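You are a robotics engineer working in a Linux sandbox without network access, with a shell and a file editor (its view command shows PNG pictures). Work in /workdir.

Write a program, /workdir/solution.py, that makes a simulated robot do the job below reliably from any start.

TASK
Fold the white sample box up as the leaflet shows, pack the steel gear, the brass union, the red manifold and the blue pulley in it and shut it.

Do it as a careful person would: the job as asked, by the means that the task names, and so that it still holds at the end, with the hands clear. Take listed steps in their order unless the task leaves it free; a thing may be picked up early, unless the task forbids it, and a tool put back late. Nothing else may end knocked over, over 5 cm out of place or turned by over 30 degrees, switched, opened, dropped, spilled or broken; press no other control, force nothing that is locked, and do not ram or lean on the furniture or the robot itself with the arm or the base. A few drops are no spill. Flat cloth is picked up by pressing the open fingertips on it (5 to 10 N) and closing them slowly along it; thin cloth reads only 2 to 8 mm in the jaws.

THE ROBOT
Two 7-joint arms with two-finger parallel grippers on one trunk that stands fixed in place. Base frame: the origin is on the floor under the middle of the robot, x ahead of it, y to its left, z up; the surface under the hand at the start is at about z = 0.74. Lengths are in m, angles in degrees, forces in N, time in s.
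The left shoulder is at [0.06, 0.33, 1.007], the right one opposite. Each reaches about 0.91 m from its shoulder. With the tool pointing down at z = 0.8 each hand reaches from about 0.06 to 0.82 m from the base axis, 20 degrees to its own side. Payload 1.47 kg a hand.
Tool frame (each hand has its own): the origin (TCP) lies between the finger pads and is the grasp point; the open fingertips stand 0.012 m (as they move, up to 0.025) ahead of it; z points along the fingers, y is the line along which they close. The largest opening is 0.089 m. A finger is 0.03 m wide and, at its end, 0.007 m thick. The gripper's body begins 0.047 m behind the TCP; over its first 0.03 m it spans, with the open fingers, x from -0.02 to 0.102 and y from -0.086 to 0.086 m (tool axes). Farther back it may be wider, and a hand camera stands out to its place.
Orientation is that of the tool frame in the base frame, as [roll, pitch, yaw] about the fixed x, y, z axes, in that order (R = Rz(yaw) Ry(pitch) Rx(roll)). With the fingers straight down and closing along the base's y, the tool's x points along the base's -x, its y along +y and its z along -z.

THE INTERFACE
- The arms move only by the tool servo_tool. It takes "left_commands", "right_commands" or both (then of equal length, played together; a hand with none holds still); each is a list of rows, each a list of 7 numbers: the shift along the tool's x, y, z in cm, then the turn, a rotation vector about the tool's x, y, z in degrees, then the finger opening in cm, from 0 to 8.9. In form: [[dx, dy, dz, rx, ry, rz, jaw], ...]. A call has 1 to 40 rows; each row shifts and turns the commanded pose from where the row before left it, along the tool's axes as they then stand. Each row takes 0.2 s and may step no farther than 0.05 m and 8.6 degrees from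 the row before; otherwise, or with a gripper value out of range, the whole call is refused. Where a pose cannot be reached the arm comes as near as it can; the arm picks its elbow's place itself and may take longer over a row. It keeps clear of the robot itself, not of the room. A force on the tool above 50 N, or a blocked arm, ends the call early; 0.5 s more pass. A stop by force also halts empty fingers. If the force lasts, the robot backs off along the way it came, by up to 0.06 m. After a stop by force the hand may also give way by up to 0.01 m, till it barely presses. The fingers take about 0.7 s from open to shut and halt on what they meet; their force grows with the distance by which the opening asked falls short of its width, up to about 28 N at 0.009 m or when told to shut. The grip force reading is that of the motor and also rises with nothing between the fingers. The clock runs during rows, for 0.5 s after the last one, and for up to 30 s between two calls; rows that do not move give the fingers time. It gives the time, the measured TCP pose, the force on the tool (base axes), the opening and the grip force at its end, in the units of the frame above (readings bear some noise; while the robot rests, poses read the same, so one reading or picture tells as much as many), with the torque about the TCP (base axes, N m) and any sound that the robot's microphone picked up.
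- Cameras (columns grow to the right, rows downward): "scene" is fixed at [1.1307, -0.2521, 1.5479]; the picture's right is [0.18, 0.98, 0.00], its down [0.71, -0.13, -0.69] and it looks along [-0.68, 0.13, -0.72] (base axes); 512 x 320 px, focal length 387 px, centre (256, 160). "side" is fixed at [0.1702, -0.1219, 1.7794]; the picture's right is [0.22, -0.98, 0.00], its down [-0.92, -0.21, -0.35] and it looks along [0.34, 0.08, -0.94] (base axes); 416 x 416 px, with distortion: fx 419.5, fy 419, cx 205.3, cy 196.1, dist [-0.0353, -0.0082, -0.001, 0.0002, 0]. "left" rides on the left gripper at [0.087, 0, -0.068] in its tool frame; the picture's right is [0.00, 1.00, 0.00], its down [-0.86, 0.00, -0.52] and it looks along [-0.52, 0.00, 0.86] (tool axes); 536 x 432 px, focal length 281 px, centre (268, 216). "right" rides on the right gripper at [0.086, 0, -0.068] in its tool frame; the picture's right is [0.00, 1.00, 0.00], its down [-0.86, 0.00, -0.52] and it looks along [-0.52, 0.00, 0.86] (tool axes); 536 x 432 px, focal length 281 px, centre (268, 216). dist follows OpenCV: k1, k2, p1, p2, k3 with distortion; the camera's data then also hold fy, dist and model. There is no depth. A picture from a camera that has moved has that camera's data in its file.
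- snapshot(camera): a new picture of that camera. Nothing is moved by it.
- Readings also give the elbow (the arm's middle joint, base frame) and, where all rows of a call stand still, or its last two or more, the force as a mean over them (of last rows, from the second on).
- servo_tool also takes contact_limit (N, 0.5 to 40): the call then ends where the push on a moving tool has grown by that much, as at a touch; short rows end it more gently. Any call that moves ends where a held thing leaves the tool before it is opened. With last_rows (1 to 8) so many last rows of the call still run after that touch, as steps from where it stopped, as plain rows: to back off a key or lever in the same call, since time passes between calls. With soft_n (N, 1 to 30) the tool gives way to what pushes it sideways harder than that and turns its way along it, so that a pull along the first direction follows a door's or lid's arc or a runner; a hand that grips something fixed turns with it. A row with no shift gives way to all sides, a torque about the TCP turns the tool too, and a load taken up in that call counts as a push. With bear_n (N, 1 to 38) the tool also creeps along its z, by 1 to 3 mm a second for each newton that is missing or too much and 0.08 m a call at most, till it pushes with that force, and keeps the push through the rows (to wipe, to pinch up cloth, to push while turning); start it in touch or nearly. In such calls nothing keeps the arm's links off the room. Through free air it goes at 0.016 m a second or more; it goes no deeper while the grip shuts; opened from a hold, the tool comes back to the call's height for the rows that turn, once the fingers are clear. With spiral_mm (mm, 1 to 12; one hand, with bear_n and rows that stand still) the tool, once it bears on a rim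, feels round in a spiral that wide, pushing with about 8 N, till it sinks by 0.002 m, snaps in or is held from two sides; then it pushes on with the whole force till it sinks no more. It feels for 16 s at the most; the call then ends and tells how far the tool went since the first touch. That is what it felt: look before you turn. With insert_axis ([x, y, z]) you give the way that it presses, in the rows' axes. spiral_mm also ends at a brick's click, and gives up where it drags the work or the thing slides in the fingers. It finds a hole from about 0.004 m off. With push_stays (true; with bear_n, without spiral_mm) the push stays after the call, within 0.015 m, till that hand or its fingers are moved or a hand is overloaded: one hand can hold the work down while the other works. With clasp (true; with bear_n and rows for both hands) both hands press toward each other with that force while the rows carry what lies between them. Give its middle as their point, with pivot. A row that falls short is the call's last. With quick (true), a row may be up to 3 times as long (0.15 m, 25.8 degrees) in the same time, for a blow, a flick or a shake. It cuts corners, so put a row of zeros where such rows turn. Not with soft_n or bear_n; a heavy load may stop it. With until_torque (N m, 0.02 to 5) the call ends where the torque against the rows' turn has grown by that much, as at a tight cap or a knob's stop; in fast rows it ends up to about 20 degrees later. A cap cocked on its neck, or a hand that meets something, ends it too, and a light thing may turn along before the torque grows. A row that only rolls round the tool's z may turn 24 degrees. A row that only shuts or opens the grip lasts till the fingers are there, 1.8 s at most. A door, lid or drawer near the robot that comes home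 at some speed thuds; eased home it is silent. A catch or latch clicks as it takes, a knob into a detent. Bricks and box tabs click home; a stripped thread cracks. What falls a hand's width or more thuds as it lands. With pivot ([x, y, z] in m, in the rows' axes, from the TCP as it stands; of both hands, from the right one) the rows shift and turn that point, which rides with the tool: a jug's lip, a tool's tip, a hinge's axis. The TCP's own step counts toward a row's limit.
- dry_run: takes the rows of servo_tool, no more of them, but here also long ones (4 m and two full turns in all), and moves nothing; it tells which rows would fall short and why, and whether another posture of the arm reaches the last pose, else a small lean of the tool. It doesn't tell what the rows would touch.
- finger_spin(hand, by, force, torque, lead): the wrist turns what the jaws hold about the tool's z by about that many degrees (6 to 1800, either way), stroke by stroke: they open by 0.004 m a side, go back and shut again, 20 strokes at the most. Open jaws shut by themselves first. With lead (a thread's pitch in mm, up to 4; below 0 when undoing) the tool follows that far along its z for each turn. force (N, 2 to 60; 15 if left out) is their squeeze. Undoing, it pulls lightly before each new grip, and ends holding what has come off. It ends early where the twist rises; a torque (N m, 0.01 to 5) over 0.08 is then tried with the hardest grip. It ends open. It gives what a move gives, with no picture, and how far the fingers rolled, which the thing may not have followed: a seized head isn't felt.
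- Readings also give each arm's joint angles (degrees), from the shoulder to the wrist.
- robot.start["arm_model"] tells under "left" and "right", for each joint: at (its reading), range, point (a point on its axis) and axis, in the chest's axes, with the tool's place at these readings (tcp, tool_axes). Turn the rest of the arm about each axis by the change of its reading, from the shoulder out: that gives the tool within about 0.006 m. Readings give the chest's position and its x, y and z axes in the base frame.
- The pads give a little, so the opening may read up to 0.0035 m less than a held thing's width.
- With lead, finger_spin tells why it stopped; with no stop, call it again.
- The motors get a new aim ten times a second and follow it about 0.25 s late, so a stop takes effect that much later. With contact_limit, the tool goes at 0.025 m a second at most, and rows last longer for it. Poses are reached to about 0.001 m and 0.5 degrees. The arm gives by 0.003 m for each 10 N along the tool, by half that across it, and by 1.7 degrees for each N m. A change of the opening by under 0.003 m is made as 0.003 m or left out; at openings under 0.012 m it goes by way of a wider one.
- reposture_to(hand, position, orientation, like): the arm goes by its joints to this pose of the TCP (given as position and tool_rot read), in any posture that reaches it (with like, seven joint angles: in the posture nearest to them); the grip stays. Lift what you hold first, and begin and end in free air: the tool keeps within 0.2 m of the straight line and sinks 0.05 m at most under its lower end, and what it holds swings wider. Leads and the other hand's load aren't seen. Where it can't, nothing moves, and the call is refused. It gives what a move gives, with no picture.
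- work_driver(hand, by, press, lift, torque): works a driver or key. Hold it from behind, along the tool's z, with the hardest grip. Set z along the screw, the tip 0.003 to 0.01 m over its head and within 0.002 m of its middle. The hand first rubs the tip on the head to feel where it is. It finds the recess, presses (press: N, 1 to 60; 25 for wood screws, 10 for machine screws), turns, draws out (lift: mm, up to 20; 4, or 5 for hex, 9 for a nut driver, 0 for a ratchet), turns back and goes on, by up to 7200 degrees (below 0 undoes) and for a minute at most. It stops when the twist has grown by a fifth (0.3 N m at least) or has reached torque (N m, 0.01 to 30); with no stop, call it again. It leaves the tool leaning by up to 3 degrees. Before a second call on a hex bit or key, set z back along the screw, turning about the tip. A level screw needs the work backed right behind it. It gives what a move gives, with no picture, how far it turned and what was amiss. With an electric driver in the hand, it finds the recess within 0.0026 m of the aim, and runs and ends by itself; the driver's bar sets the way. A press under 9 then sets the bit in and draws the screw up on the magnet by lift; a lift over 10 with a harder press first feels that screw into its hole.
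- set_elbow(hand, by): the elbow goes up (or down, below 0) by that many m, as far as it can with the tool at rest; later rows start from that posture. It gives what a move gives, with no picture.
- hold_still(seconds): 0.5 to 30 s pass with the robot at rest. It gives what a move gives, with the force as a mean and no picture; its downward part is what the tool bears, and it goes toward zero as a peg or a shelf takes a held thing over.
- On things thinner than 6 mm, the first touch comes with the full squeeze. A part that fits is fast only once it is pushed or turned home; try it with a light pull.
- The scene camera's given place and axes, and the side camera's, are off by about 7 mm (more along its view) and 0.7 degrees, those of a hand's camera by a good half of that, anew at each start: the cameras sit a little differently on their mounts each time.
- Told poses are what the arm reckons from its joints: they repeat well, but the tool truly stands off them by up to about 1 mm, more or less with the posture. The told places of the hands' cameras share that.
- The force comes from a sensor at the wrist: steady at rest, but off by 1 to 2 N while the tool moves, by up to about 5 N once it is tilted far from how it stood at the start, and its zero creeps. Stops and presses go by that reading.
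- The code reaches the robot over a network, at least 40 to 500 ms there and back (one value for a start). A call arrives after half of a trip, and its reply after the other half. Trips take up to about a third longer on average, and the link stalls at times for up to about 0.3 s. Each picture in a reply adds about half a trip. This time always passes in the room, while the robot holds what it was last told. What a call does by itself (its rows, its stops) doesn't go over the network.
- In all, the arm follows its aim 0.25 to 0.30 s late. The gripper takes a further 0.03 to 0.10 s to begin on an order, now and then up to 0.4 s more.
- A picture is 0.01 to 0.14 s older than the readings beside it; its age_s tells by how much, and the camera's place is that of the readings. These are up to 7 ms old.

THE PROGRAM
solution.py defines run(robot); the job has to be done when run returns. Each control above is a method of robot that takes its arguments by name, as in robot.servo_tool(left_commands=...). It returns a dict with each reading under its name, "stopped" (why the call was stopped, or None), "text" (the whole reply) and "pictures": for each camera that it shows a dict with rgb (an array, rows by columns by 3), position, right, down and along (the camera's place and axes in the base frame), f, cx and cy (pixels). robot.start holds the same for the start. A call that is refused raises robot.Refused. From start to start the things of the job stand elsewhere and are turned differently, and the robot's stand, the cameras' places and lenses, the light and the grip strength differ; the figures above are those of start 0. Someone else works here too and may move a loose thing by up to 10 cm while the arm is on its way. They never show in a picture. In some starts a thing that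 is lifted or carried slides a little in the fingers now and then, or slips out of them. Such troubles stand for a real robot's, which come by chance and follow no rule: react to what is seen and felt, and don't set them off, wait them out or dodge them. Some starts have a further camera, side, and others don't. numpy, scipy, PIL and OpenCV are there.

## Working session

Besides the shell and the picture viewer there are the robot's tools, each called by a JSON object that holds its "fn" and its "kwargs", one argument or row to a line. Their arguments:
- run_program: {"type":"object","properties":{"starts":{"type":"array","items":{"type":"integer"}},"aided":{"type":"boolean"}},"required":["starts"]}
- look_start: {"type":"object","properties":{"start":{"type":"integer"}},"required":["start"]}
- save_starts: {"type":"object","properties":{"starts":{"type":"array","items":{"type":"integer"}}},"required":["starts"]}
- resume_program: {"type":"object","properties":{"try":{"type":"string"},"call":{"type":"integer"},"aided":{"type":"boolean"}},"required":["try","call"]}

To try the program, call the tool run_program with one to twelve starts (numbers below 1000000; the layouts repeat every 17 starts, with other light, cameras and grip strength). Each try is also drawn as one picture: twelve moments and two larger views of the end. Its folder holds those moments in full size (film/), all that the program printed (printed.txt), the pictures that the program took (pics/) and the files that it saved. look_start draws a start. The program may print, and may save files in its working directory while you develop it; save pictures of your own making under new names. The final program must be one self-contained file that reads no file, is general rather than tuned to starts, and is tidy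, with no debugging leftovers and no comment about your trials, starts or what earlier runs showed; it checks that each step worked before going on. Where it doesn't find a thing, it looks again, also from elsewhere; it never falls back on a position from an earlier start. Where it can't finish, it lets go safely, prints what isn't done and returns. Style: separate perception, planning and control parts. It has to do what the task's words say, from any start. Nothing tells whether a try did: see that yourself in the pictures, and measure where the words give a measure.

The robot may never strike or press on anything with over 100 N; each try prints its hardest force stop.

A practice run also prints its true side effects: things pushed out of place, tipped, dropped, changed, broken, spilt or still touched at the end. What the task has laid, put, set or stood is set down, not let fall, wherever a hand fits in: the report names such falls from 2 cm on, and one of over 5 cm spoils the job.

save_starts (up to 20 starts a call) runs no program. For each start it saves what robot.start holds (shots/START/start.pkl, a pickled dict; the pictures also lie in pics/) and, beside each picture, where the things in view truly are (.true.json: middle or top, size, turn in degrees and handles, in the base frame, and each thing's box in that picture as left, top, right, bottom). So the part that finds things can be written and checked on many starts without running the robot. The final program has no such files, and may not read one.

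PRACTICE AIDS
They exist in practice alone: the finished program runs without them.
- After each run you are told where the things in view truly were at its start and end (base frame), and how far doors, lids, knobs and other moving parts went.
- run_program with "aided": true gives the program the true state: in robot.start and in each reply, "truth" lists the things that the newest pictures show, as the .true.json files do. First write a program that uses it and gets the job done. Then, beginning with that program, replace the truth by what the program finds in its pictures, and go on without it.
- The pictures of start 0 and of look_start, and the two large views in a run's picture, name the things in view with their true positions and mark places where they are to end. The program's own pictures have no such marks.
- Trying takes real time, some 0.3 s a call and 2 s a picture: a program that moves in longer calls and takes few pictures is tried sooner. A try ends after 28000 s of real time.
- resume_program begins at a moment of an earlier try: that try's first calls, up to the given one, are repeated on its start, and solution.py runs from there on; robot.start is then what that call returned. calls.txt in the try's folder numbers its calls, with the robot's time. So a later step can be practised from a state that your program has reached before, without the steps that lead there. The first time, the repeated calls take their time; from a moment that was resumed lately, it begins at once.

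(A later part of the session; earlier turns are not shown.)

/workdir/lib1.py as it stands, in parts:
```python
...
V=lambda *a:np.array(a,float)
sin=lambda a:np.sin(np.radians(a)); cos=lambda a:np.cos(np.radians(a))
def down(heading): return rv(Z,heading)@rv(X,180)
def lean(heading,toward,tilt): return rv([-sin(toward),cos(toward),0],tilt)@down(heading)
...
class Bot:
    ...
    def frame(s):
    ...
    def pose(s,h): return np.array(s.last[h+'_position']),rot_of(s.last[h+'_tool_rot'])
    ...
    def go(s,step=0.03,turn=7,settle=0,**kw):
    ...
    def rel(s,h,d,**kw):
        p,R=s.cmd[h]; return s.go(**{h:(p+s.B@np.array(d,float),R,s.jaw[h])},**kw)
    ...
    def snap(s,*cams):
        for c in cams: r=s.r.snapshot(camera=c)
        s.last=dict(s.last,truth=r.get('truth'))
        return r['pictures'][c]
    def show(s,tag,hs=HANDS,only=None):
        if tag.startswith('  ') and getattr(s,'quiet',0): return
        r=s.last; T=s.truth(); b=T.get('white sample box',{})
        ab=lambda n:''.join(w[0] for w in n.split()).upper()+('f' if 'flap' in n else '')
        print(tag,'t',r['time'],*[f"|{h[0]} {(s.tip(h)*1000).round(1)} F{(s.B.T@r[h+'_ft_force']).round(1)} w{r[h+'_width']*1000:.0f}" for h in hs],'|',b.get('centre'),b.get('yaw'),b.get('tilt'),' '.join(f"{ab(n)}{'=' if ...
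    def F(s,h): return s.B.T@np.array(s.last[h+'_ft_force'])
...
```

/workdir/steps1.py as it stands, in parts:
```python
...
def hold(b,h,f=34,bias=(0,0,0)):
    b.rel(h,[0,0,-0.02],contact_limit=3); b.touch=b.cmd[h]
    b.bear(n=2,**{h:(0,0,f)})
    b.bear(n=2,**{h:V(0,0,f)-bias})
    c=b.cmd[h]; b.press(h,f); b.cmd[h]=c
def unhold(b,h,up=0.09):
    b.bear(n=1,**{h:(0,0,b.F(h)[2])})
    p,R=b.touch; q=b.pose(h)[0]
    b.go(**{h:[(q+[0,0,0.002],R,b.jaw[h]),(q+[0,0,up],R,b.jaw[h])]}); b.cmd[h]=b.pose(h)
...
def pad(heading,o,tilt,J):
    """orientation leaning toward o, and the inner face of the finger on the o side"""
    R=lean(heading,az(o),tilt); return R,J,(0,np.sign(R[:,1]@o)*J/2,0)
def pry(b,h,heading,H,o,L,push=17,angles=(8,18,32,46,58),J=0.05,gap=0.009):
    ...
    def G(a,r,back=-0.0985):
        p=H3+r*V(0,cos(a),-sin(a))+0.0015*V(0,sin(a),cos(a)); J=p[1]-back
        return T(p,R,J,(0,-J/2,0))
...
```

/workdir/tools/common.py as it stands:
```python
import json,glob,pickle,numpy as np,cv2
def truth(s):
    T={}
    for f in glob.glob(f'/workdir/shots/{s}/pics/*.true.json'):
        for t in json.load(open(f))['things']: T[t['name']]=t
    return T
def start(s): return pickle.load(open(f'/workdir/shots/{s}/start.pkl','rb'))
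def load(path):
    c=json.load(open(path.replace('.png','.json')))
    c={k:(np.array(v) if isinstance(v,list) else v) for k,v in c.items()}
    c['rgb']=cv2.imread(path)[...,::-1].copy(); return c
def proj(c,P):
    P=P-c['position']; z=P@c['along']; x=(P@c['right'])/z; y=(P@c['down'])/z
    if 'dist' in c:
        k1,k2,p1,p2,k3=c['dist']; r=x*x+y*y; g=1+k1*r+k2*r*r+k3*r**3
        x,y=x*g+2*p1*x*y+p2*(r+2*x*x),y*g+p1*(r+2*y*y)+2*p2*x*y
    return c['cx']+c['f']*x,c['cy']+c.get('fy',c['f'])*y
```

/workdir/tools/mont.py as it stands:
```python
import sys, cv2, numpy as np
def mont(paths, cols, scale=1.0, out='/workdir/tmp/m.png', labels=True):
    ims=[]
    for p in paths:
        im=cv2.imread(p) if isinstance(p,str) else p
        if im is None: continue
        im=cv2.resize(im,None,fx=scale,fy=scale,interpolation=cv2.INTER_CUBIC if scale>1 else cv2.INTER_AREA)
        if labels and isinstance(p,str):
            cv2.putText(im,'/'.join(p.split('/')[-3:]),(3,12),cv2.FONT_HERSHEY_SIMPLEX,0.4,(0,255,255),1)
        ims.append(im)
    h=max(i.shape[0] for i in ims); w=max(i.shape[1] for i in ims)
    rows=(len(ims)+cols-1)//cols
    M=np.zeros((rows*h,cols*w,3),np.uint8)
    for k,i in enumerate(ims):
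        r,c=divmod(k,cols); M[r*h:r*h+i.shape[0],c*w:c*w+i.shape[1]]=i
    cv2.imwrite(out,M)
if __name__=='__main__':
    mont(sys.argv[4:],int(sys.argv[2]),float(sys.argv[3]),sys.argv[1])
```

View /workdir/start0/pics/000_scene.png

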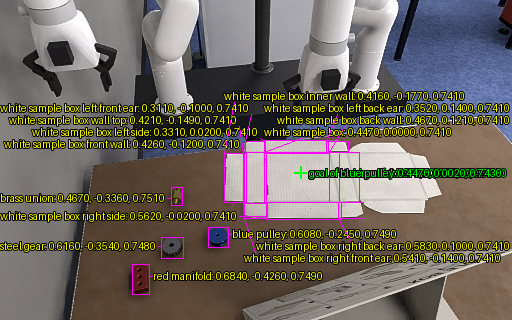

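View /workdir/runs/031_start0/film.png

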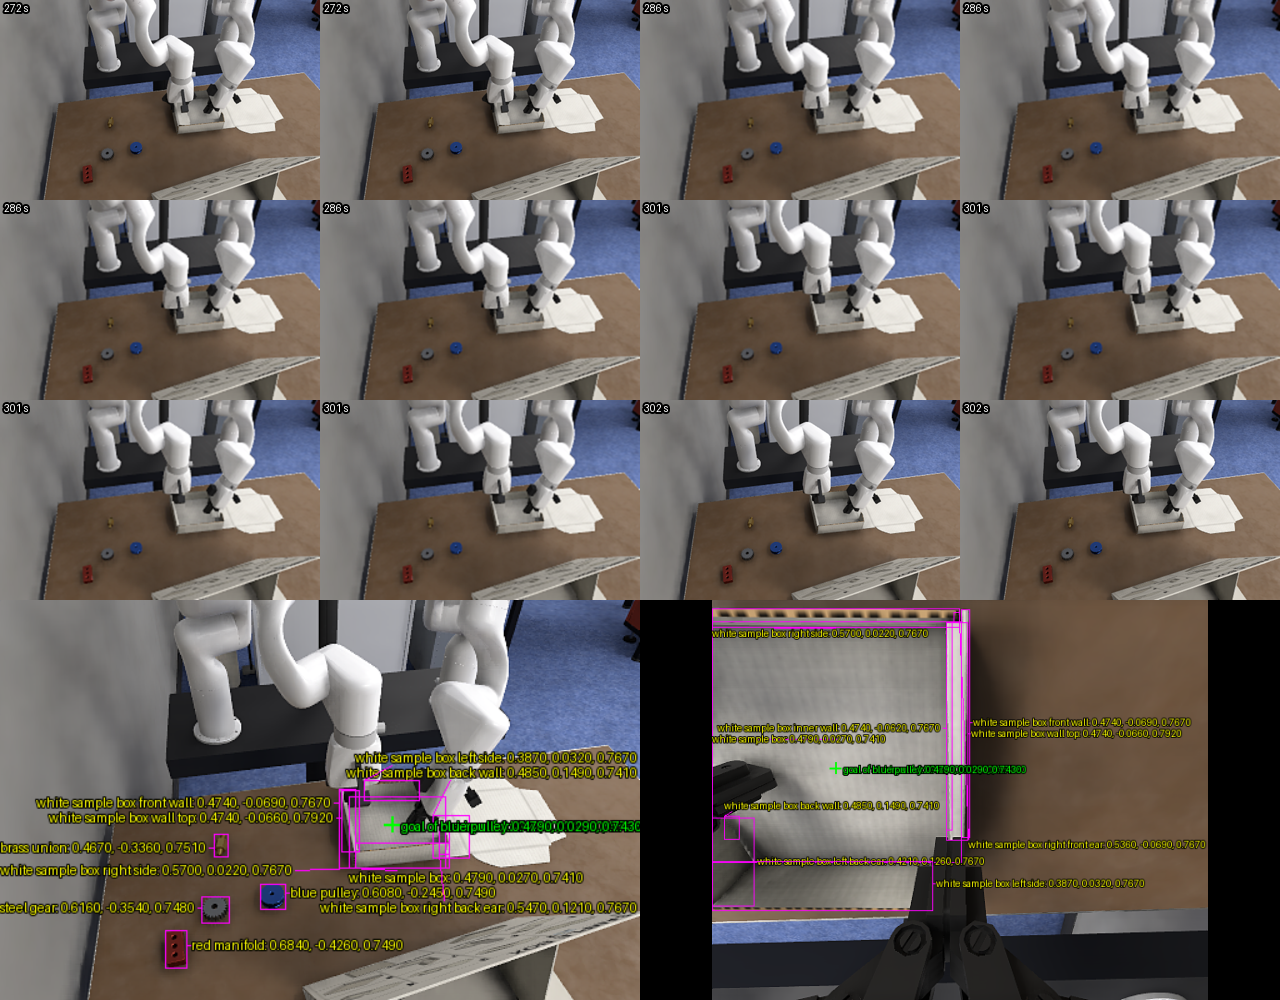

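```bash
cd /workdir; ls runs/003_start0/pics runs/002_start0/pics 2>/dev/null; ls runs; python3 -c "
import json
for t in json.load(open('shots/0/pics/000_scene.true.json'))['things']: print(t)
" | cut -c1-600; cat runs/031_start0/printed.txt | cut -c1-250
```

```text
runs/003_start0/pics:
000_left.json
000_left.png
000_right.json
000_right.png
000_scene.json
000_scene.png
000_side.json
000_side.png
002_left.json
002_left.png
004_left.json
004_left.png
007_left.json
007_left.png
009_left.json
009_left.png
011_left.json
011_left.png
014_left.json
014_left.png
002_start2
003_start0
004_start0
005_start0
006_start0
007_start0
008_start0
009_start0
010_start0
011_start0
012_start0
013_start0
014_start0
015_start0
016_start0
017_start0
018_start0
019_start0
020_start0
021_start0
022_start0
023_start0
024_start0
025_start0
026_start0
027_start0
028_start0
029_start0
030_start0
031_start0
{'name': 'white sample box', 'centre': [0.447, 0.0, 0.741], 'size': [0.183, 0.193, 0.003], 'yaw': -10.0, 'tilt': 0, 'foot_top_z': [0.74, 0.743], 'box': [264, 152, 339, 202]}
{'name': 'steel gear', 'centre': [0.616, -0.354, 0.748], 'size': [0.047, 0.047, 0.016], 'yaw': -10.0, 'tilt': 0, 'foot_top_z': [0.74, 0.756], 'box': [161, 237, 183, 258]}
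{'name': 'white sample box inside', 'top': [0.447, 0.002, 0.743], 'size': [0.156, 0.156], 'yaw': -10.0}
{'name': 'brass union', 'centre': [0.467, -0.336, 0.751], 'size': [0.052, 0.025, 0.022], 'yaw': -12.0, 'tilt': 0, 'foot_top_z': [0.74, 0.762], 'box': [171, 187, 182, 205]}
{'name': 'red manifold', 'centre': [0.684, -0.426, 0.749], 'size': [0.06, 0.03, 0.018], 'yaw': 4.0, 'tilt': 0, 'foot_top_z': [0.74, 0.758], 'box': [132, 264, 149, 294]}
{'name': 'blue pulley', 'centre': [0.608, -0.245, 0.749], 'size': [0.046, 0.044, 0.018], 'yaw': -15.0, 'tilt': 0, 'foot_top_z': [0.74, 0.758], 'box': [208, 227, 228, 247]}
{'name': 'white sample box back wall', 'centre': [0.467, 0.121, 0.741], 'moves': 'turns', 'axis': [0.99, -0.17, 0.0], 'pivot': [0.463, 0.096, 0.741], 'now': -0.0, 'shut_open': [90.0, 0.0], 'box': [329, 152, 359, 202]}
{'name': 'white sample box right side', 'centre': [0.562, -0.02, 0.741], 'moves': 'turns', 'axis': [-0.17, -0.99, 0.0], 'pivot': [0.537, -0.015, 0.741], 'now': 0.0, 'shut_open': [90.0, 0.0], 'box': [266, 202, 341, 219]}
{'name': 'white sample box left side', 'centre': [0.331, 0.02, 0.741], 'moves': 'turns', 'axis': [0.17, 0.99, 0.0], 'pivot': [0.357, 0.016, 0.741], 'now': 0.0, 'shut_open': [90.0, 0.0], 'box': [264, 140, 328, 153]}
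{'name': 'white sample box front wall', 'centre': [0.426, -0.12, 0.741], 'moves': 'turns', 'axis': [-0.99, 0.17, 0.0], 'pivot': [0.43, -0.095, 0.741], 'now': -0.0, 'shut_open': [90.0, 0.0], 'box': [246, 152, 266, 203]}
{'name': 'white sample box right back ear', 'centre': [0.583, 0.1, 0.741], 'handles': [[0.582, 0.123, 0.741]], 'moves': 'turns', 'axis': [0.99, -0.17, 0.0], 'pivot': [0.579, 0.072, 0.741], 'now': 0.0, 'shut_open': [90.0, 0.0], 'box': [338, 202, 363, 218]}
{'name': 'white sample box left back ear', 'centre': [0.352, 0.14, 0.741], 'handles': [[0.366, 0.16, 0.741]], 'moves': 'turns', 'axis': [0.99, -0.17, 0.0], 'pivot': [0.347, 0.112, 0.741], 'now': 0.0, 'shut_open': [90.0, 0.0], 'box': [326, 141, 348, 152]}
{'name': 'white sample box wall top', 'centre': [0.421, -0.149, 0.741], 'moves': 'turns', 'axis': [-0.99, 0.17, 0.0], 'pivot': [0.422, -0.145, 0.741], 'now': -0.0, 'shut_open': [90.0, 0.0], 'box': [243, 153, 246, 202]}
{'name': 'white sample box right front ear', 'centre': [0.541, -0.14, 0.741], 'handles': [[0.533, -0.162, 0.741]], 'moves': 'turns', 'axis': [-0.99, 0.17, 0.0], 'pivot': [0.547, -0.111, 0.741], 'now': -0.0, 'shut_open': [90.0, 0.0], 'box': [244, 203, 267, 218]}
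{'name': 'white sample box left front ear', 'centre': [0.311, -0.1, 0.741], 'handles': [[0.317, -0.124, 0.741]], 'moves': 'turns', 'axis': [-0.99, 0.17, 0.0], 'pivot': [0.315, -0.071, 0.741], 'now': -0.0, 'shut_open': [90.0, 0.0], 'box': [245, 141, 265, 152]}
{'name': 'white sample box inner wall', 'centre': [0.416, -0.177, 0.741], 'handles': [[0.413, -0.193, 0.741]], 'moves': 'turns', 'axis': [-0.99, 0.17, 0.0], 'pivot': [0.42, -0.152, 0.741], 'now': -0.0, 'shut_open': [90.0, 0.0], 'box': [224, 153, 244, 202]}
touch f22 t 294.4 |r [ -0.7 -88.1  54.5] F[ 0.2 -0.2  0.3] w0 | [0.479, 0.027, 0.741] -3.0 0 FW=90 IW=97 LFE=90 LS=90 RFE=90 RS=90 WT=82 STOP stopped in row 1 (right hand): the force on the tool changed by as muc heard: click, click ('heard', 'click,
press f21 t 295.5 |r [ -0.7 -87.9  54. ] F[-2.5 -1.   4.8] w0 | [0.479, 0.027, 0.741] -3.0 0 FW=90 IW=97 LFE=90 LS=90 RFE=90 RS=90 WT=82 
press f21 t 296.6 |r [ -0.5 -86.8  53.2] F[-3.4 -0.8 10.9] w0 | [0.479, 0.027, 0.741] -3.0 0 FW=90 IW=97 LFE=90 LS=90 RFE=90 RS=90 WT=82 
press f22 t 297.8 |r [  0.9 -86.6  52. ] F[-0.5 -0.3 15.7] w0 | [0.479, 0.027, 0.741] -3.0 0 FW=90 IW=91 LFE=90 LS=90 RFE=90 RS=90 WT=88 
press f21 t 298.9 |r [  0.7 -86.3  50.9] F[-3.4 -3.7 26.2] w0 | [0.479, 0.027, 0.741] -3.0 0 FW=90 IW=85 LFE=90 LS=90 RFE=90 RS=90 WT=94 
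press f21 t 300.0 |r [  0.8 -86.3  50.7] F[-4.4 -3.5 33.5] w0 | [0.479, 0.027, 0.741] -3.0 0 FW=90 IW=85 LFE=90 LS=90 RFE=90 RS=90 WT=94 
up f21 t 301.4 |r [ -5.3 -91.4  89.9] F[0.1 0.  0. ] w0 | [0.479, 0.027, 0.741] -3.0 0 FW=90 IW=85 LFE=90 LS=90 RFE=90 RS=90 WT=94 
time: 301.4
left_position: [0.4814, 0.0849, 0.7706]
left_tool_rot: [178.2, 22.2, 86.6]
left_ft_force: [-0.6, 2.4, 33.4]
left_still pressing with: 34
left_wrist_torque: [0.25, -0.03, 0.02]
left_width: 0.0
left_finger_force: 21.9
left_joint angles: [22.2, 19.9, 4.1, 130.5, 45.2, 26.2, 72.5]
left_elbow: [0.1961, 0.27, 1.2649]
right_position: [0.4688, -0.0636, 0.8543]
right_tool_rot: [-180.0, -0.1, -2.9]
right_ft_force: [0.1, 0.0, 0.0]
right_wrist_torque: [-0.01, 0.03, 0.0]
right_width: 0.0
right_finger_force: 21.0
right_joint angles: [19.6, 12.3, 13.9, 122.0, -4.1, 46.1, 39.0]
right_elbow: [0.161, -0.281, 1.282]
right joints allow a turn about the tool's z of: [140.0, -250.0]
chest position: [-0.0004, -0.0002, 1.007]
chest axes: [[1.0, 0.0, 0.0006], [0.0, 1.0, 0.0], [-0.0006, 0.0, 1.0]]
```

```bash
cd /workdir; python3 tools/mont.py tmp/m.png 3 1 runs/003_start0/pics/0{02,04,07,09,11,14}_left.png
```

```text
(no output)
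```

View /workdir/tmp/m.png

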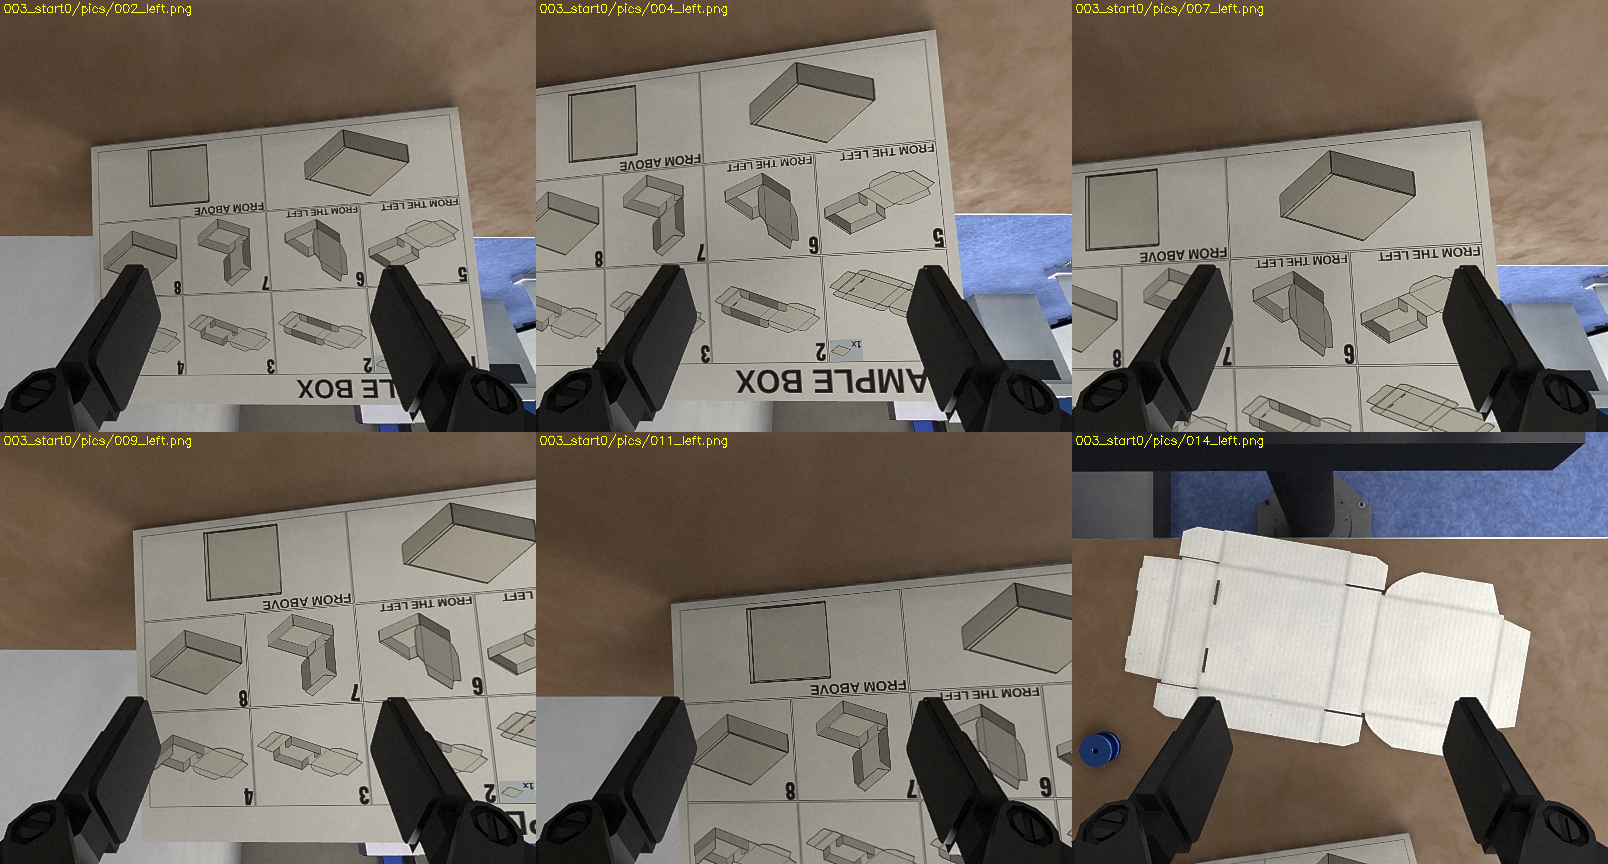

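```bash
cd /workdir; python3 -c "
import sys; sys.path.insert(0,'tools')
from common import *
seen={}
for s in range(17):
    for n,t in truth(s).items():
        if n not in seen: seen[n]=1; print(s,t) if any(w in n for w in ('lid','wing','flap','leaflet','tuck','tab')) else None
print(list(seen))
"; cat runs/029_start0/printed.txt | cut -c1-200 | head -90
```

```text
1 {'name': 'white sample box left lid wing', 'centre': [0.314, 0.173, 0.741], 'handles': [[0.295, 0.175, 0.741]], 'moves': 'turns', 'axis': [-0.56, 0.83, 0.0], 'pivot': [0.332, 0.182, 0.741], 'now': 0.0, 'shut_open': [90.0, 0.0], 'box': [316, 7, 445, 118]}
1 {'name': 'white sample box lid', 'centre': [0.404, 0.231, 0.741], 'moves': 'turns', 'axis': [0.83, 0.56, 0.0], 'pivot': [0.456, 0.155, 0.741], 'now': 0.0, 'shut_open': [90.0, 0.0], 'box': [315, 29, 486, 212]}
1 {'name': 'white sample box right lid wing', 'centre': [0.491, 0.294, 0.741], 'handles': [[0.497, 0.312, 0.741]], 'moves': 'turns', 'axis': [0.56, -0.83, 0.0], 'pivot': [0.476, 0.279, 0.741], 'now': 0.0, 'shut_open': [90.0, 0.0], 'box': [372, 154, 481, 217]}
2 {'name': 'white sample box lid flap', 'centre': [0.564, 0.323, 0.741], 'handles': [[0.561, 0.336, 0.741]], 'moves': 'turns', 'axis': [0.98, 0.18, 0.0], 'pivot': [0.567, 0.302, 0.741], 'now': 0.0, 'shut_open': [90.0, 0.0], 'box': [431, 154, 481, 256]}
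['white sample box', 'steel gear', 'white sample box inside', 'brass union', 'red manifold', 'blue pulley', 'white sample box back wall', 'white sample box right side', 'white sample box left side', 'white sample box front wall', 'white sample box right back ear', 'white sample box left back ear', 'white sample box wall top', 'white sample box right front ear', 'white sample box left front ear', 'white sample box inner wall', 'white sample box left lid wing', 'white sample box lid', 'white sample box right lid wing', 'white sample box lid flap']
dragged t 20.0 |l [ -9.8 244.9  79.1] F[-0.1 -0.  -0.1] w89 |r [  6.6 -16.3  78.7] F[-0.   0.3 -0.2] w89 | [0.473, 0.029, 0.742] -2.0 0  
press t 33.5 |l [-30.5  30.1   8.3] F[-6.6 -0.6 34.3] w0 |r [126.   19.7   9.9] F[ 0.   0.  -0.1] w50 | [0.474, 0.029, 0.741] -2.0 0  
  edge t 37.5 |r [117.5  20.5   5.6] F[5.4 1.2 0. ] w51 | [0.474, 0.029, 0.741] -2.0 0 RS=2 
  load t 38.8 |r [116.1  20.1   8.5] F[13.2  3.3 -0.5] w53 | [0.474, 0.029, 0.741] -2.0 0 RS=5 
  load t 40.0 |r [115.1  18.9   9.7] F[15.5  3.2 -0.3] w53 | [0.473, 0.028, 0.741] -2.0 0 RS=7 
  pry 8 pre 11.5 along 14.0 tilt 6.6 t 41.4 |r [114.   18.2  13.6] F[14.4  1.8 -1. ] w53 | [0.473, 0.028, 0.741] -2.0 0 RS=12 
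  pry 18 pre 13.6 along 14.1 tilt 6.4 t 43.3 |r [111.5  18.   20.8] F[14.7  1.   0.9] w53 | [0.473, 0.028, 0.741] -3.0 0 RS=20 
  pry 32 pre 15.7 along 14.6 tilt 6.2 t 44.8 |r [106.6  18.1  30.2] F[15.1  0.6  3.4] w53 | [0.472, 0.028, 0.741] -3.0 0 RS=32 
  pry 46 pre 17.4 along 15.2 tilt 5.9 t 46.3 |r [100.6  18.3  38. ] F[14.4  0.2  7. ] w53 | [0.472, 0.028, 0.741] -3.0 0 RS=43 
  pry 58 pre 18.6 along 15.3 tilt 5.8 t 47.6 |r [95.  18.3 42.9] F[13.2 -0.6  9.1] w53 | [0.472, 0.028, 0.741] -3.0 0 RS=52 
pried t 49.6 |l [-31.4  29.5   8.5] F[-8.  -1.2 34.9] w0 |r [105.7  18.   63. ] F[-0.1  0.1 -0.2] w50 | [0.472, 0.028, 0.741] -3.0 0 RS=22 
behind t 51.1 |l [-31.3  29.5   8.5] F[-8.3 -0.8 35.5] w0 |r [128.2 -28.8   7.4] F[-0.3  0.2  0.2] w50 | [0.473, 0.028, 0.741] -3.0 0 RS=22 
over t 55.4 |r [ 45.9 -29.5  28.7] F[ 5.3 -2.6 12.2] w26 | [0.473, 0.028, 0.741] -3.0 0 RBE=-15 RFE=-15 RS=143 
a 145.3 r 41.6
over t 57.0 |r [ 44.5 -29.6  26.1] F[ 5.3 -2.  12. ] w26 | [0.473, 0.028, 0.741] -3.0 0 RBE=-28 RFE=-28 RS=147 
a 149.4 r 41.3
over t 58.5 |r [ 44.1 -29.6  24.5] F[ 6.  -2.5 12.7] w26 | [0.473, 0.028, 0.741] -3.0 0 RBE=-36 RFE=-36 RS=149 
a 151.5 r 40.7
over t 60.0 |r [ 40.9 -29.4  20.4] F[ 4.1 -2.3 10.1] w26 | [0.473, 0.028, 0.741] -3.0 0 RBE=-62 RFE=-62 RS=156 
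a 158.7 r 41.8
held t 70.7 |r [ 39.8 -29.4  19.7] F[ 3.4 -2.   9.5] w26 | [0.473, 0.028, 0.741] -3.0 0 RBE=-71 RFE=-71 RS=159 
free t 72.8 |l [-30.7  29.8   8.5] F[-7.  -1.  34.1] w0 |r [ 82.8 -29.5  83.4] F[-0.1  0.1 -0.2] w25 | [0.473, 0.028, 0.741] -3.0 0 RBE=-40 RFE=-40 RS=95 
away t 77.0 |l [-32.  139.9  99.7] F[-0.3  0.3  0. ] w0 |r [  82.3 -137.5  101.7] F[-0.4 -0.1 -0.3] w25 | [0.472, 0.029, 0.741] -3.0 0 RBE=-40 RFE=-40 RS=95 
press t 91.9 |l [31.1 28.1  8.6] F[ 1.6  0.7 34.5] w0 |r [-126.6   20.5    9.4] F[ 0.1  0.  -0.2] w50 | [0.474, 0.028, 0.741] -3.0 0 RBE=-40 RFE=-40 RS=95 
  edge t 96.1 |r [-114.7   20.8    4.2] F[-2.3  1.  -0.4] w50 | [0.474, 0.028, 0.741] -3.0 0 RBE=-40 RFE=-40 RS=95 
  load t 97.5 |r [-113.7   21.2    3.9] F[-10.8  -1.    2.7] w52 | [0.474, 0.028, 0.741] -3.0 0 RBE=-40 RFE=-40 RS=95 
  load t 98.8 |r [-113.    21.2    3.8] F[-15.2  -0.8   0.9] w53 | [0.474, 0.028, 0.741] -3.0 0 RBE=-40 RFE=-40 RS=95 
  load t 100.5 |r [-112.5   20.9    3.9] F[-16.5  -1.    1.7] w53 | [0.475, 0.028, 0.741] -3.0 0 RBE=-40 RFE=-40 RS=95 
  pry 8 pre 12.2 along 15.9 tilt 6.7 t 101.8 |r [-111.8   20.6    7.6] F[-16.   -0.4  -0.8] w53 | [0.475, 0.028, 0.741] -3.0 0 LS=5 RBE=-40 RFE=-40 RS=95 
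  pry 18 pre 13.0 along 16.5 tilt 6.6 t 103.2 |r [-109.9   20.5   14.1] F[-17.1  -2.   -0.8] w53 | [0.476, 0.028, 0.741] -3.0 0 LS=12 RBE=-40 RFE=-40 RS=95 
  pry 32 pre 13.4 along 17.6 tilt 6.5 t 104.7 |r [-106.4   20.5   22.7] F[-18.4  -2.6   1.8] w54 | [0.477, 0.028, 0.741] -3.0 0 LS=22 RBE=-40 RFE=-40 RS=95 
  pry 46 pre 12.9 along 18.6 tilt 6.4 t 106.2 |r [-99.7  20.6  33.8] F[-18.   -4.5   7.3] w54 | [0.477, 0.028, 0.741] -3.0 0 LS=37 RBE=-40 RFE=-40 RS=95 
  pry 58 pre 11.8 along 18.8 tilt 6.5 t 107.8 |r [-91.6  21.2  42.2] F[-15.9  -6.1  11.5] w54 | [0.477, 0.028, 0.741] -3.0 0 LS=50 RBE=-40 RFE=-40 RS=95 
pried t 109.0 |l [34.2 28.3  8.7] F[ 5.6 -0.3 33. ] w0 |r [-101.7   21.2   63. ] F[ 0.2  0.  -0.3] w50 | [0.477, 0.028, 0.741] -3.0 0 LS=21 RBE=-40 RFE=-40 RS=95 
behind t 110.6 |l [34.1 28.3  8.7] F[ 5.4 -0.2 33.1] w0 |r [-126.4  -29.4    8.5] F[ 0.5 -0.3 -0.3] w50 | [0.477, 0.028, 0.741] -3.0 0 LS=21 RBE=-40 RFE=-40 RS=95 
over t 114.9 |r [-40.5 -28.   26.8] F[-8.8 -5.5 15.9] w27 | [0.477, 0.028, 0.741] -3.0 0 LBE=-22 LFE=-22 LS=145 RBE=-40 RFE=-40 RS=95 
a 151.5 r 44.9
over t 116.4 |r [-38.7 -27.9  23.7] F[-6.8 -3.1 12. ] w26 | [0.477, 0.028, 0.741] -3.0 0 LBE=-44 LFE=-44 LS=151 RBE=-40 RFE=-40 RS=95 
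a 156.1 r 45.1
held t 127.1 |r [-37.5 -28.1  21.4] F[-3.9 -1.2  7. ] w26 | [0.477, 0.028, 0.741] -3.0 0 LBE=-60 LFE=-60 LS=155 RBE=-40 RFE=-40 RS=95 
free t 129.4 |l [33.8 28.3  8.7] F[ 4.9  0.5 33.8] w0 |r [-82.1 -29.4  84.4] F[ 0.2  0.  -0.4] w25 | [0.477, 0.028, 0.741] -3.0 0 LBE=-33 LFE=-33 LS=92 RBE=-40 RFE=-40 RS=95 
away t 133.7 |l [ 27.1 139.7 100. ] F[0.1 0.3 0.2] w0 |r [ -81.2 -138.7  102.8] F[ 0.2 -0.1 -0.4] w25 | [0.476, 0.028, 0.742] -3.0 0 LBE=-33 LFE=-33 LS=92 RBE=-40 RFE~-40 RS~95 
  ear 166 t 153.3 |r [ 66.7 -52.6  15.7] F[-0.4  0.2 -0.1] w0 | [0.476, 0.028, 0.741] -3.0 0 LBE=-33 LFE=-33 LS=92 RBE=-40 RFE=165 RS=85 
  back t 156.4 |r [  57.5 -116.    15.2] F[-0.   0.3 -0.1] w0 | [0.476, 0.028, 0.741] -3.0 0 LBE=-33 LFE=-33 LS=92 RBE=-40 RFE=87 RS=85 
  up t 157.8 |r [  57.1 -115.8   85. ] F[ 0.1  0.1 -0.3] w0 | [0.476, 0.028, 0.741] -3.0 0 LBE=-33 LFE=-33 LS=92 RBE=-40 RFE=87 RS=85 
  ear 166 t 167.0 |r [-66.3 -52.6  15.5] F[ 0.3 -0.2 -0.2] w0 | [0.476, 0.028, 0.741] -3.0 0 LBE=-33 LFE=165 LS=85 RBE=-40 RFE=87 RS=85 
  back t 170.2 |r [ -56.9 -115.2   15.2] F[-0.   0.2 -0.2] w0 | [0.476, 0.028, 0.741] -3.0 0 LBE=-33 LFE=87 LS=85 RBE=-40 RFE=87 RS=85 
  up t 171.5 |r [ -57.7 -116.1   85.2] F[ 0.1  0.1 -0.3] w0 | [0.476, 0.028, 0.741] -3.0 0 LBE=-33 LFE=87 LS=85 RBE=-40 RFE=87 RS=85 
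ears t 175.8 |l [ -0.7 139.3 100.1] F[-0.4 -0.1  0. ] w0 |r [   1.1 -139.3   99.1] F[-0.   0.1 -0.4] w0 | [0.476, 0.029, 0.742] -3.0 0 LBE=-33 LFE=87 LS~85 RBE=-40 RFE=87 RS~85 
  ear 160 t 194.8 |l [61.1 56.1 16.1] F[-0.5  0.1  0. ] w0 | [0.477, 0.03, 0.741] -3.0 0 LBE=-33 LFE=87 LS=85 RBE=158 RFE=87 RS=88 
  back t 197.9 |l [ 60.7 120.4  16.5] F[-0.3 -0.2  0. ] w0 | [0.477, 0.03, 0.741] -3.0 0 LBE~-33 LFE=87 LS=85 RBE=83 RFE=87 RS=88 
  up t 199.3 |l [ 60.3 120.3  86. ] F[ 0.2 -0.1  0. ] w0 | [0.477, 0.03, 0.741] -3.0 0 LBE~-33 LFE=87 LS=85 RBE=83 RFE=87 RS=88 
  ear 160 t 208.2 |l [-60.7  56.2  15.9] F[0.4 0.  0.1] w0 | [0.478, 0.03, 0.741] -3.0 0 LBE=161 LFE=87 LS=86 RBE=83 RFE=87 RS=88 
  back t 211.3 |l [-60.  119.8  16. ] F[-0.1 -0.3  0. ] w0 | [0.478, 0.03, 0.741] -3.0 0 LBE=84 LFE=87 LS=86 RBE=83 RFE=87 RS=88 
  up t 212.6 |l [-60.5 120.9  86.3] F[-0.2 -0.2 -0.2] w0 | [0.478, 0.03, 0.741] -3.0 0 LBE=84 LFE=87 LS=86 RBE=83 RFE=87 RS=88 
ears t 217.1 |l [ -0.  138.2 100. ] F[ 0.2 -0.3  0. ] w0 |r [  -0.6 -141.3   99.1] F[ 0.4 -0.1  0.3] w0 | [0.477, 0.029, 0.742] -3.0 0 LBE=84 LFE=87 LS~86 RBE=83 RFE=87 RS=88 
held t 229.9 |l [ 1.6 48.   8. ] F[-2.3  4.6 35.1] w0 |r [  -0.4 -186.6   13.9] F[ 0.2  0.  -0.1] w50 | [0.478, 0.029, 0.741] -3.0 0 LFE=87 LS=86 RFE=87 RS=88 
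  edge t 234.0 |r [   0.9 -178.3    3.8] F[ 0.3 -7.9  2.8] w51 | [0.478, 0.029, 0.741] -3.0 0 LFE=87 LS=86 RFE=87 RS=88 
  load t 235.3 |r [   0.8 -177.5    3.9] F[  0.4 -12.9   1.1] w52 | [0.478, 0.029, 0.741] -3.0 0 LFE=87 LS=86 RFE=87 RS=88 
  pry 8 pre 8.2 along 12.6 tilt 7.2 t 236.7 |r [   0.8 -176.9    9.6] F[  0.4 -12.6   0.5] w52 | [0.478, 0.029, 0.741] -3.0 0 IW=3 LFE=87 LS=86 RFE=87 RS=88 WT=3 
  pry 18 pre 9.2 along 14.1 tilt 7.1 t 238.0 |r [   0.8 -175.3   17.1] F[  0.  -14.1   1.8] w52 | [0.478, 0.029, 0.741] -3.0 0 IW=7 LFE=87 LS=86 RFE=87 RS=88 WT=7 
  pry 32 pre 9.1 along 14.7 tilt 6.9 t 239.5 |r [   0.9 -171.1   26.9] F[ -1.6 -14.6   3.8] w53 | [0.478, 0.029, 0.741] -3.0 0 IW=14 LFE=87 LS=86 RFE=87 RS=88 WT=13 
  pry 46 pre 8.6 along 14.6 tilt 6.9 t 241.0 |r [   1.  -163.6   38.1] F[ -1.4 -13.3   7.1] w52 | [0.478, 0.029, 0.741] -3.0 0 IW=27 LFE=87 LS=86 RFE=87 RS=88 WT=15 
  pry 56 pre 8.2 along 14.5 tilt 7.0 t 242.4 |r [   1.  -156.6   44.4] F[ -2.7 -11.7   9.3] w52 | [0.478, 0.029, 0.741] -3.0 0 IW=39 LFE=87 LS=86 RFE=87 RS=88 WT=15 
pried t 243.5 |l [ 1.9 48.5  8. ] F[-1.8  5.7 34.7] w0 |r [   1.  -167.2   63.7] F[ 0.2  0.1 -0.1] w50 | [0.478, 0.029, 0.741] -3.0 0 IW=14 LFE=87 LS=86 RFE=87 RS=88 WT=1 
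raise t 251.9 |r [  0.6 -82.7  92. ] F[-0.8 -1.6  0.9] w50 | [0.479, 0.029, 0.741] -3.0 0 FW=68 IW=28 LFE=87 LS=86 RFE=87 RS=88 WT=10 
free t 253.6 |r [   0.5 -138.   113.1] F[-0.   0.1 -0.3] w50 | [0.479, 0.029, 0.741] -3.0 0 FW=31 IW=16 LFE=87 LS=86 RFE=87 RS=88 WT=3 
roll 75 35 t 259.6 |r [   0.3 -108.4   83.3] F[ 0.3 -1.3 -0.2] w0 | [0.479, 0.029, 0.741] -3.0 0 FW=80 IW=24 LFE=88 LS=86 RFE=89 RS=88 WT=8 
roll 90 35 t 261.1 |r [ -0.1 -86.6  82. ] F[ 0.  -2.6  0.2] w0 | [0.479, 0.029, 0.741] -3.0 0 FW=90 IW=27 LFE=90 LS=86 RFE=90 RS=88 WT=10 
roll 92 45 t 262.2 |r [  0.3 -80.5  78.4] F[-0.4 -4.   1.4] w0 | [0.479, 0.029, 0.741] -3.0 0 FW=90 IW=33 LFE=90 LS=86 RFE=90 RS=88 WT=14 
roll 92 60 t 263.3 |r [  0.6 -74.6  72.4] F[-1.7 -4.1  2.9] w0 | [0.479, 0.029, 0.741] -3.0 0 FW=91 IW=38 LFE=91 LS=86 RFE=90 RS=88 WT=23 
roll 92 75 t 264.5 |r [  0.7 -70.7  65.5] F[-0.  -3.2  3.9] w0 | [0.479, 0.029, 0.741] -3.0 0 FW=91 IW=38 LFE=91 LS=86 RFE=90 RS=88 WT=36 
roll 92 90 t 265.6 |r [  1.  -68.1  58.6] F[-0.9 -1.6  4.8] w0 | [0.479, 0.029, 0.741] -3.0 0 FW=90 IW=38 LFE=92 LS=86 RFE=90 RS=88 WT=49 
open t 267.9 |r [  0.6 -82.3  61.3] F[-0.8  1.   3. ] w49 | [0.479, 0.029, 0.741] -3.0 0 FW=89 IW=36 LFE=90 LS=86 RFE=90 RS=88 WT=50 
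down 5 t 269.4 |r [  0.3 -78.3  52.2] F[-0.8 -0.2  3.4] w49 | [0.479, 0.029, 0.741] -3.0 0 FW=90 IW=37 LFE=93 LS=86 RFE=90 RS=88 WT=58 
down 20 t 271.5 |r [  0.4 -77.4  42.5] F[-0.3 -1.1  3.6] w42 | [0.479, 0.029, 0.741] -3.0 0 FW=90 IW=38 LFE=94 LS=87 RFE=90 RS=88 WT=72 
down 35 t 273.1 |r [  1.  -79.   34.8] F[-0.1  0.2  3.5] w40 | [0.479, 0.029, 0.741] -3.0 0 FW=90 IW=38 LFE=94 LS=88 RFE=90 RS=89 WT=83 
down 50 t 274.4 |r [  1.6 -81.6  27.9] F[-0.1 -0.2  4.3] w34 | [0.479, 0.029, 0.741] -3.0 0 FW=90 IW=38 LFE=93 LS=90 RFE=90 RS=90 WT=95 
down 60 t 275.8 |r [  1.6 -84.4  25. ] F[ 0.  -0.8  6.3] w29 | [0.479, 0.029, 0.741] -3.0 0 FW=90 IW=44 LFE=92 LS=90 RFE=90 RS=90 WT=98 
shut 22 f 4 t 277.5 |r [  0.3 -87.2  26.1] F[ 1.8  1.5 -1. ] w24 | [0.479, 0.029, 0.741] -3.0 0 FW=90 IW=53 LFE=91 LS=90 RFE=90 RS=90 WT=97 
shut 17 f 6 t 279.0 |r [  0.2 -89.6  26.3] F[-1.   2.1 -0.7] w19 | [0.479, 0.028, 0.741] -3.0 0 FW=90 IW=60 LFE=90 LS=90 RFE=90 RS=90 WT=97 
shut 13 f 14 t 280.5 |r [  0.3 -90.5  26.4] F[-0.3  4.  -1.5] w18 | [0.479, 0.028, 0.741] -3.0 0 FW=89 IW=63 LFE=90 LS=90 RFE=90 RS=90 WT=97 
shut 9 f 21 t 282.1 |r [  0.3 -90.7  26.4] F[-0.6  5.8 -0.5] w18 | [0.479, 0.028, 0.741] -3.0 0 FW=89 IW=64 LFE=90 LS=90 RFE=90 RS=90 WT=96 
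shut 0 f 22 t 283.4 |r [  0.3 -91.   26.4] F[-0.4  5.4 -0.1] w18 | [0.479, 0.028, 0.741] -3.0 0 FW=89 IW=64 LFE=90 LS=90 RFE=90 RS=90 WT=96 
opened t 285.4 |r [  0.6 -93.3  27.2] F[0.5 1.4 2.7] w40 | [0.479, 0.028, 0.741] -3.0 0 FW=88 IW=52 LFE=90 LS=90 RFE=90 RS=90 WT=92 
up t 290.1 |r [  1.4 -94.1 105.4] F[-0.   0.1 -0.1] w40 | [0.477, 0.029, 0.742] -3.0 0 FW=52 IW=35 LFE=88 LS=90 RFE=87 RS=90 WT=56 
```

```bash
cd /workdir; cat >> steps1.py <<'EOF'

def overfold(b,h,heading,H,o,L,top=156,wait=10,r0=None):
    T=b.T; G=pad(heading,o,12,0.025); G5=pad(heading,o,12,0.05); r1=L-0.011; r2=L-0.007
    def tip(a,r=r1):
        u=o*cos(a)+Z*sin(a); n=-o*sin(a)+Z*cos(a)
        if a<80: return H+L*u-0.0015*n+0.010*G[0][:,2]
        return H+r*u-0.0015*n
    p=H+o*(L+0.011)
    b.go(**{h:[T([p[0],p[1],0.06],*G5),T([p[0],p[1],0.003],*G5)]}); b.show('behind',[h])
    b.go(**{h:[T(tip(a)-0.003*o,*G5) for a in (15,25,35,50,65)]+[T(tip(a),*G) for a in (80,90,100,110,120)]+[T(tip(a,r2),*G) for a in (130,141,152,min(162,top+4))]},settle=1,step=0.01); b.show('over',[h])
    for k in range(8):
        t=b.tip(h,G[2])-H; a=np.degrees(np.arctan2(t[2],t@o))+np.degrees(0.0015/r2); f=b.F(h)
        print('a %.1f r %.1f'%(a,np.hypot(t[2],t@o)*1000))
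        if a>top or np.linalg.norm(f)>32: break
        b.rel(h,0.0025*(-o*sin(a)+Z*cos(a)),settle=3); b.show('over',[h])
    if wait: b.last=b.r.hold_still(seconds=wait); b.show('held',[h])
    b.go(**{h:[T(tip(a),*G) for a in (150,130,115,100,88)]+[T(tip(88)+[0,0,0.04],*G)]}); b.show('free',[h])
def wing(b,s,top):
    T=b.T; H=V(s*0.087,0.25,0.0015); o=V(s,0,0); L=0.043
    RH=lean(90+90*s,-90-20*s,25); G=pad(90,o,8,0.05); hx=-0.03*s
    b.go(right=T([hx,0.10,0.12],RH),left=T([s*0.14,0.39,0.1],*G))
    b.go(right=T([hx,0.215,0.1],RH),left=T([s*0.14,0.25,0.1],*G))
    b.go(right=T([hx,0.215,0.015],RH),left=T([s*0.139,0.25,0.008],*G))
    hold(b,'right',34,7*o); b.show('press')
    pry(b,'left',90,H,o,L); b.show('pried')
    overfold(b,'left',90,H+[0,0.03,0],o,L,top)
    unhold(b,'right')
    b.go(right=T([hx,0.10,0.12],RH),left=T([s*0.09,0.39,0.1],*pad(90,o,12,0.025))); b.frame(); b.show('away')
def flap(b,top):
    T=b.T; H=V(0,0.3304,0.0015); o=Y; L=0.044
    RH=lean(0,-90,25); G=pad(0,o,8,0.05)
    b.go(right=T([0,0.10,0.12],RH),left=T([0,0.39,0.1],*G))
    b.go(right=T([0,0.215,0.1],RH))
    b.go(right=T([0,0.215,0.015],RH),left=T([0,0.384,0.008],*G))
    hold(b,'right',34,7*o); b.show('press')
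    pry(b,'left',0,H,o,L); b.show('pried')
    overfold(b,'left',0,H,o,L,top)
    unhold(b,'right')
    b.go(right=T([0,0.10,0.12],RH),left=T([0,0.39,0.1],*pad(0,o,12,0.025))); b.frame(); b.show('away')
EOF
cat > exp.py <<'EOF'
def run(robot):
    b=Bot(robot); b.hide=('FW','IW','LFE','RFE','WT','LS','RS')
    T=b.T
    b.touch=b.pose('left'); b.jaw['left']=0; b.jaw['right']=0
    b.rel('left',[0,0,0.1]); b.frame(); b.show('start')
    b.go(left=T([0,0.3,0.15],down(90)))
    b.go(right=T([0,0.0,0.15],down(90)))
    wing(b,1,156)
    b.snap('left')
    b.go(right=T([0,0.0,0.15],down(90)))
    wing(b,-1,156)
    b.snap('left')
    flap(b,160)
    b.snap('left'); b.show('end')
EOF
cat lib1.py steps1.py exp.py > solution.py
```

```text
(no output)
```

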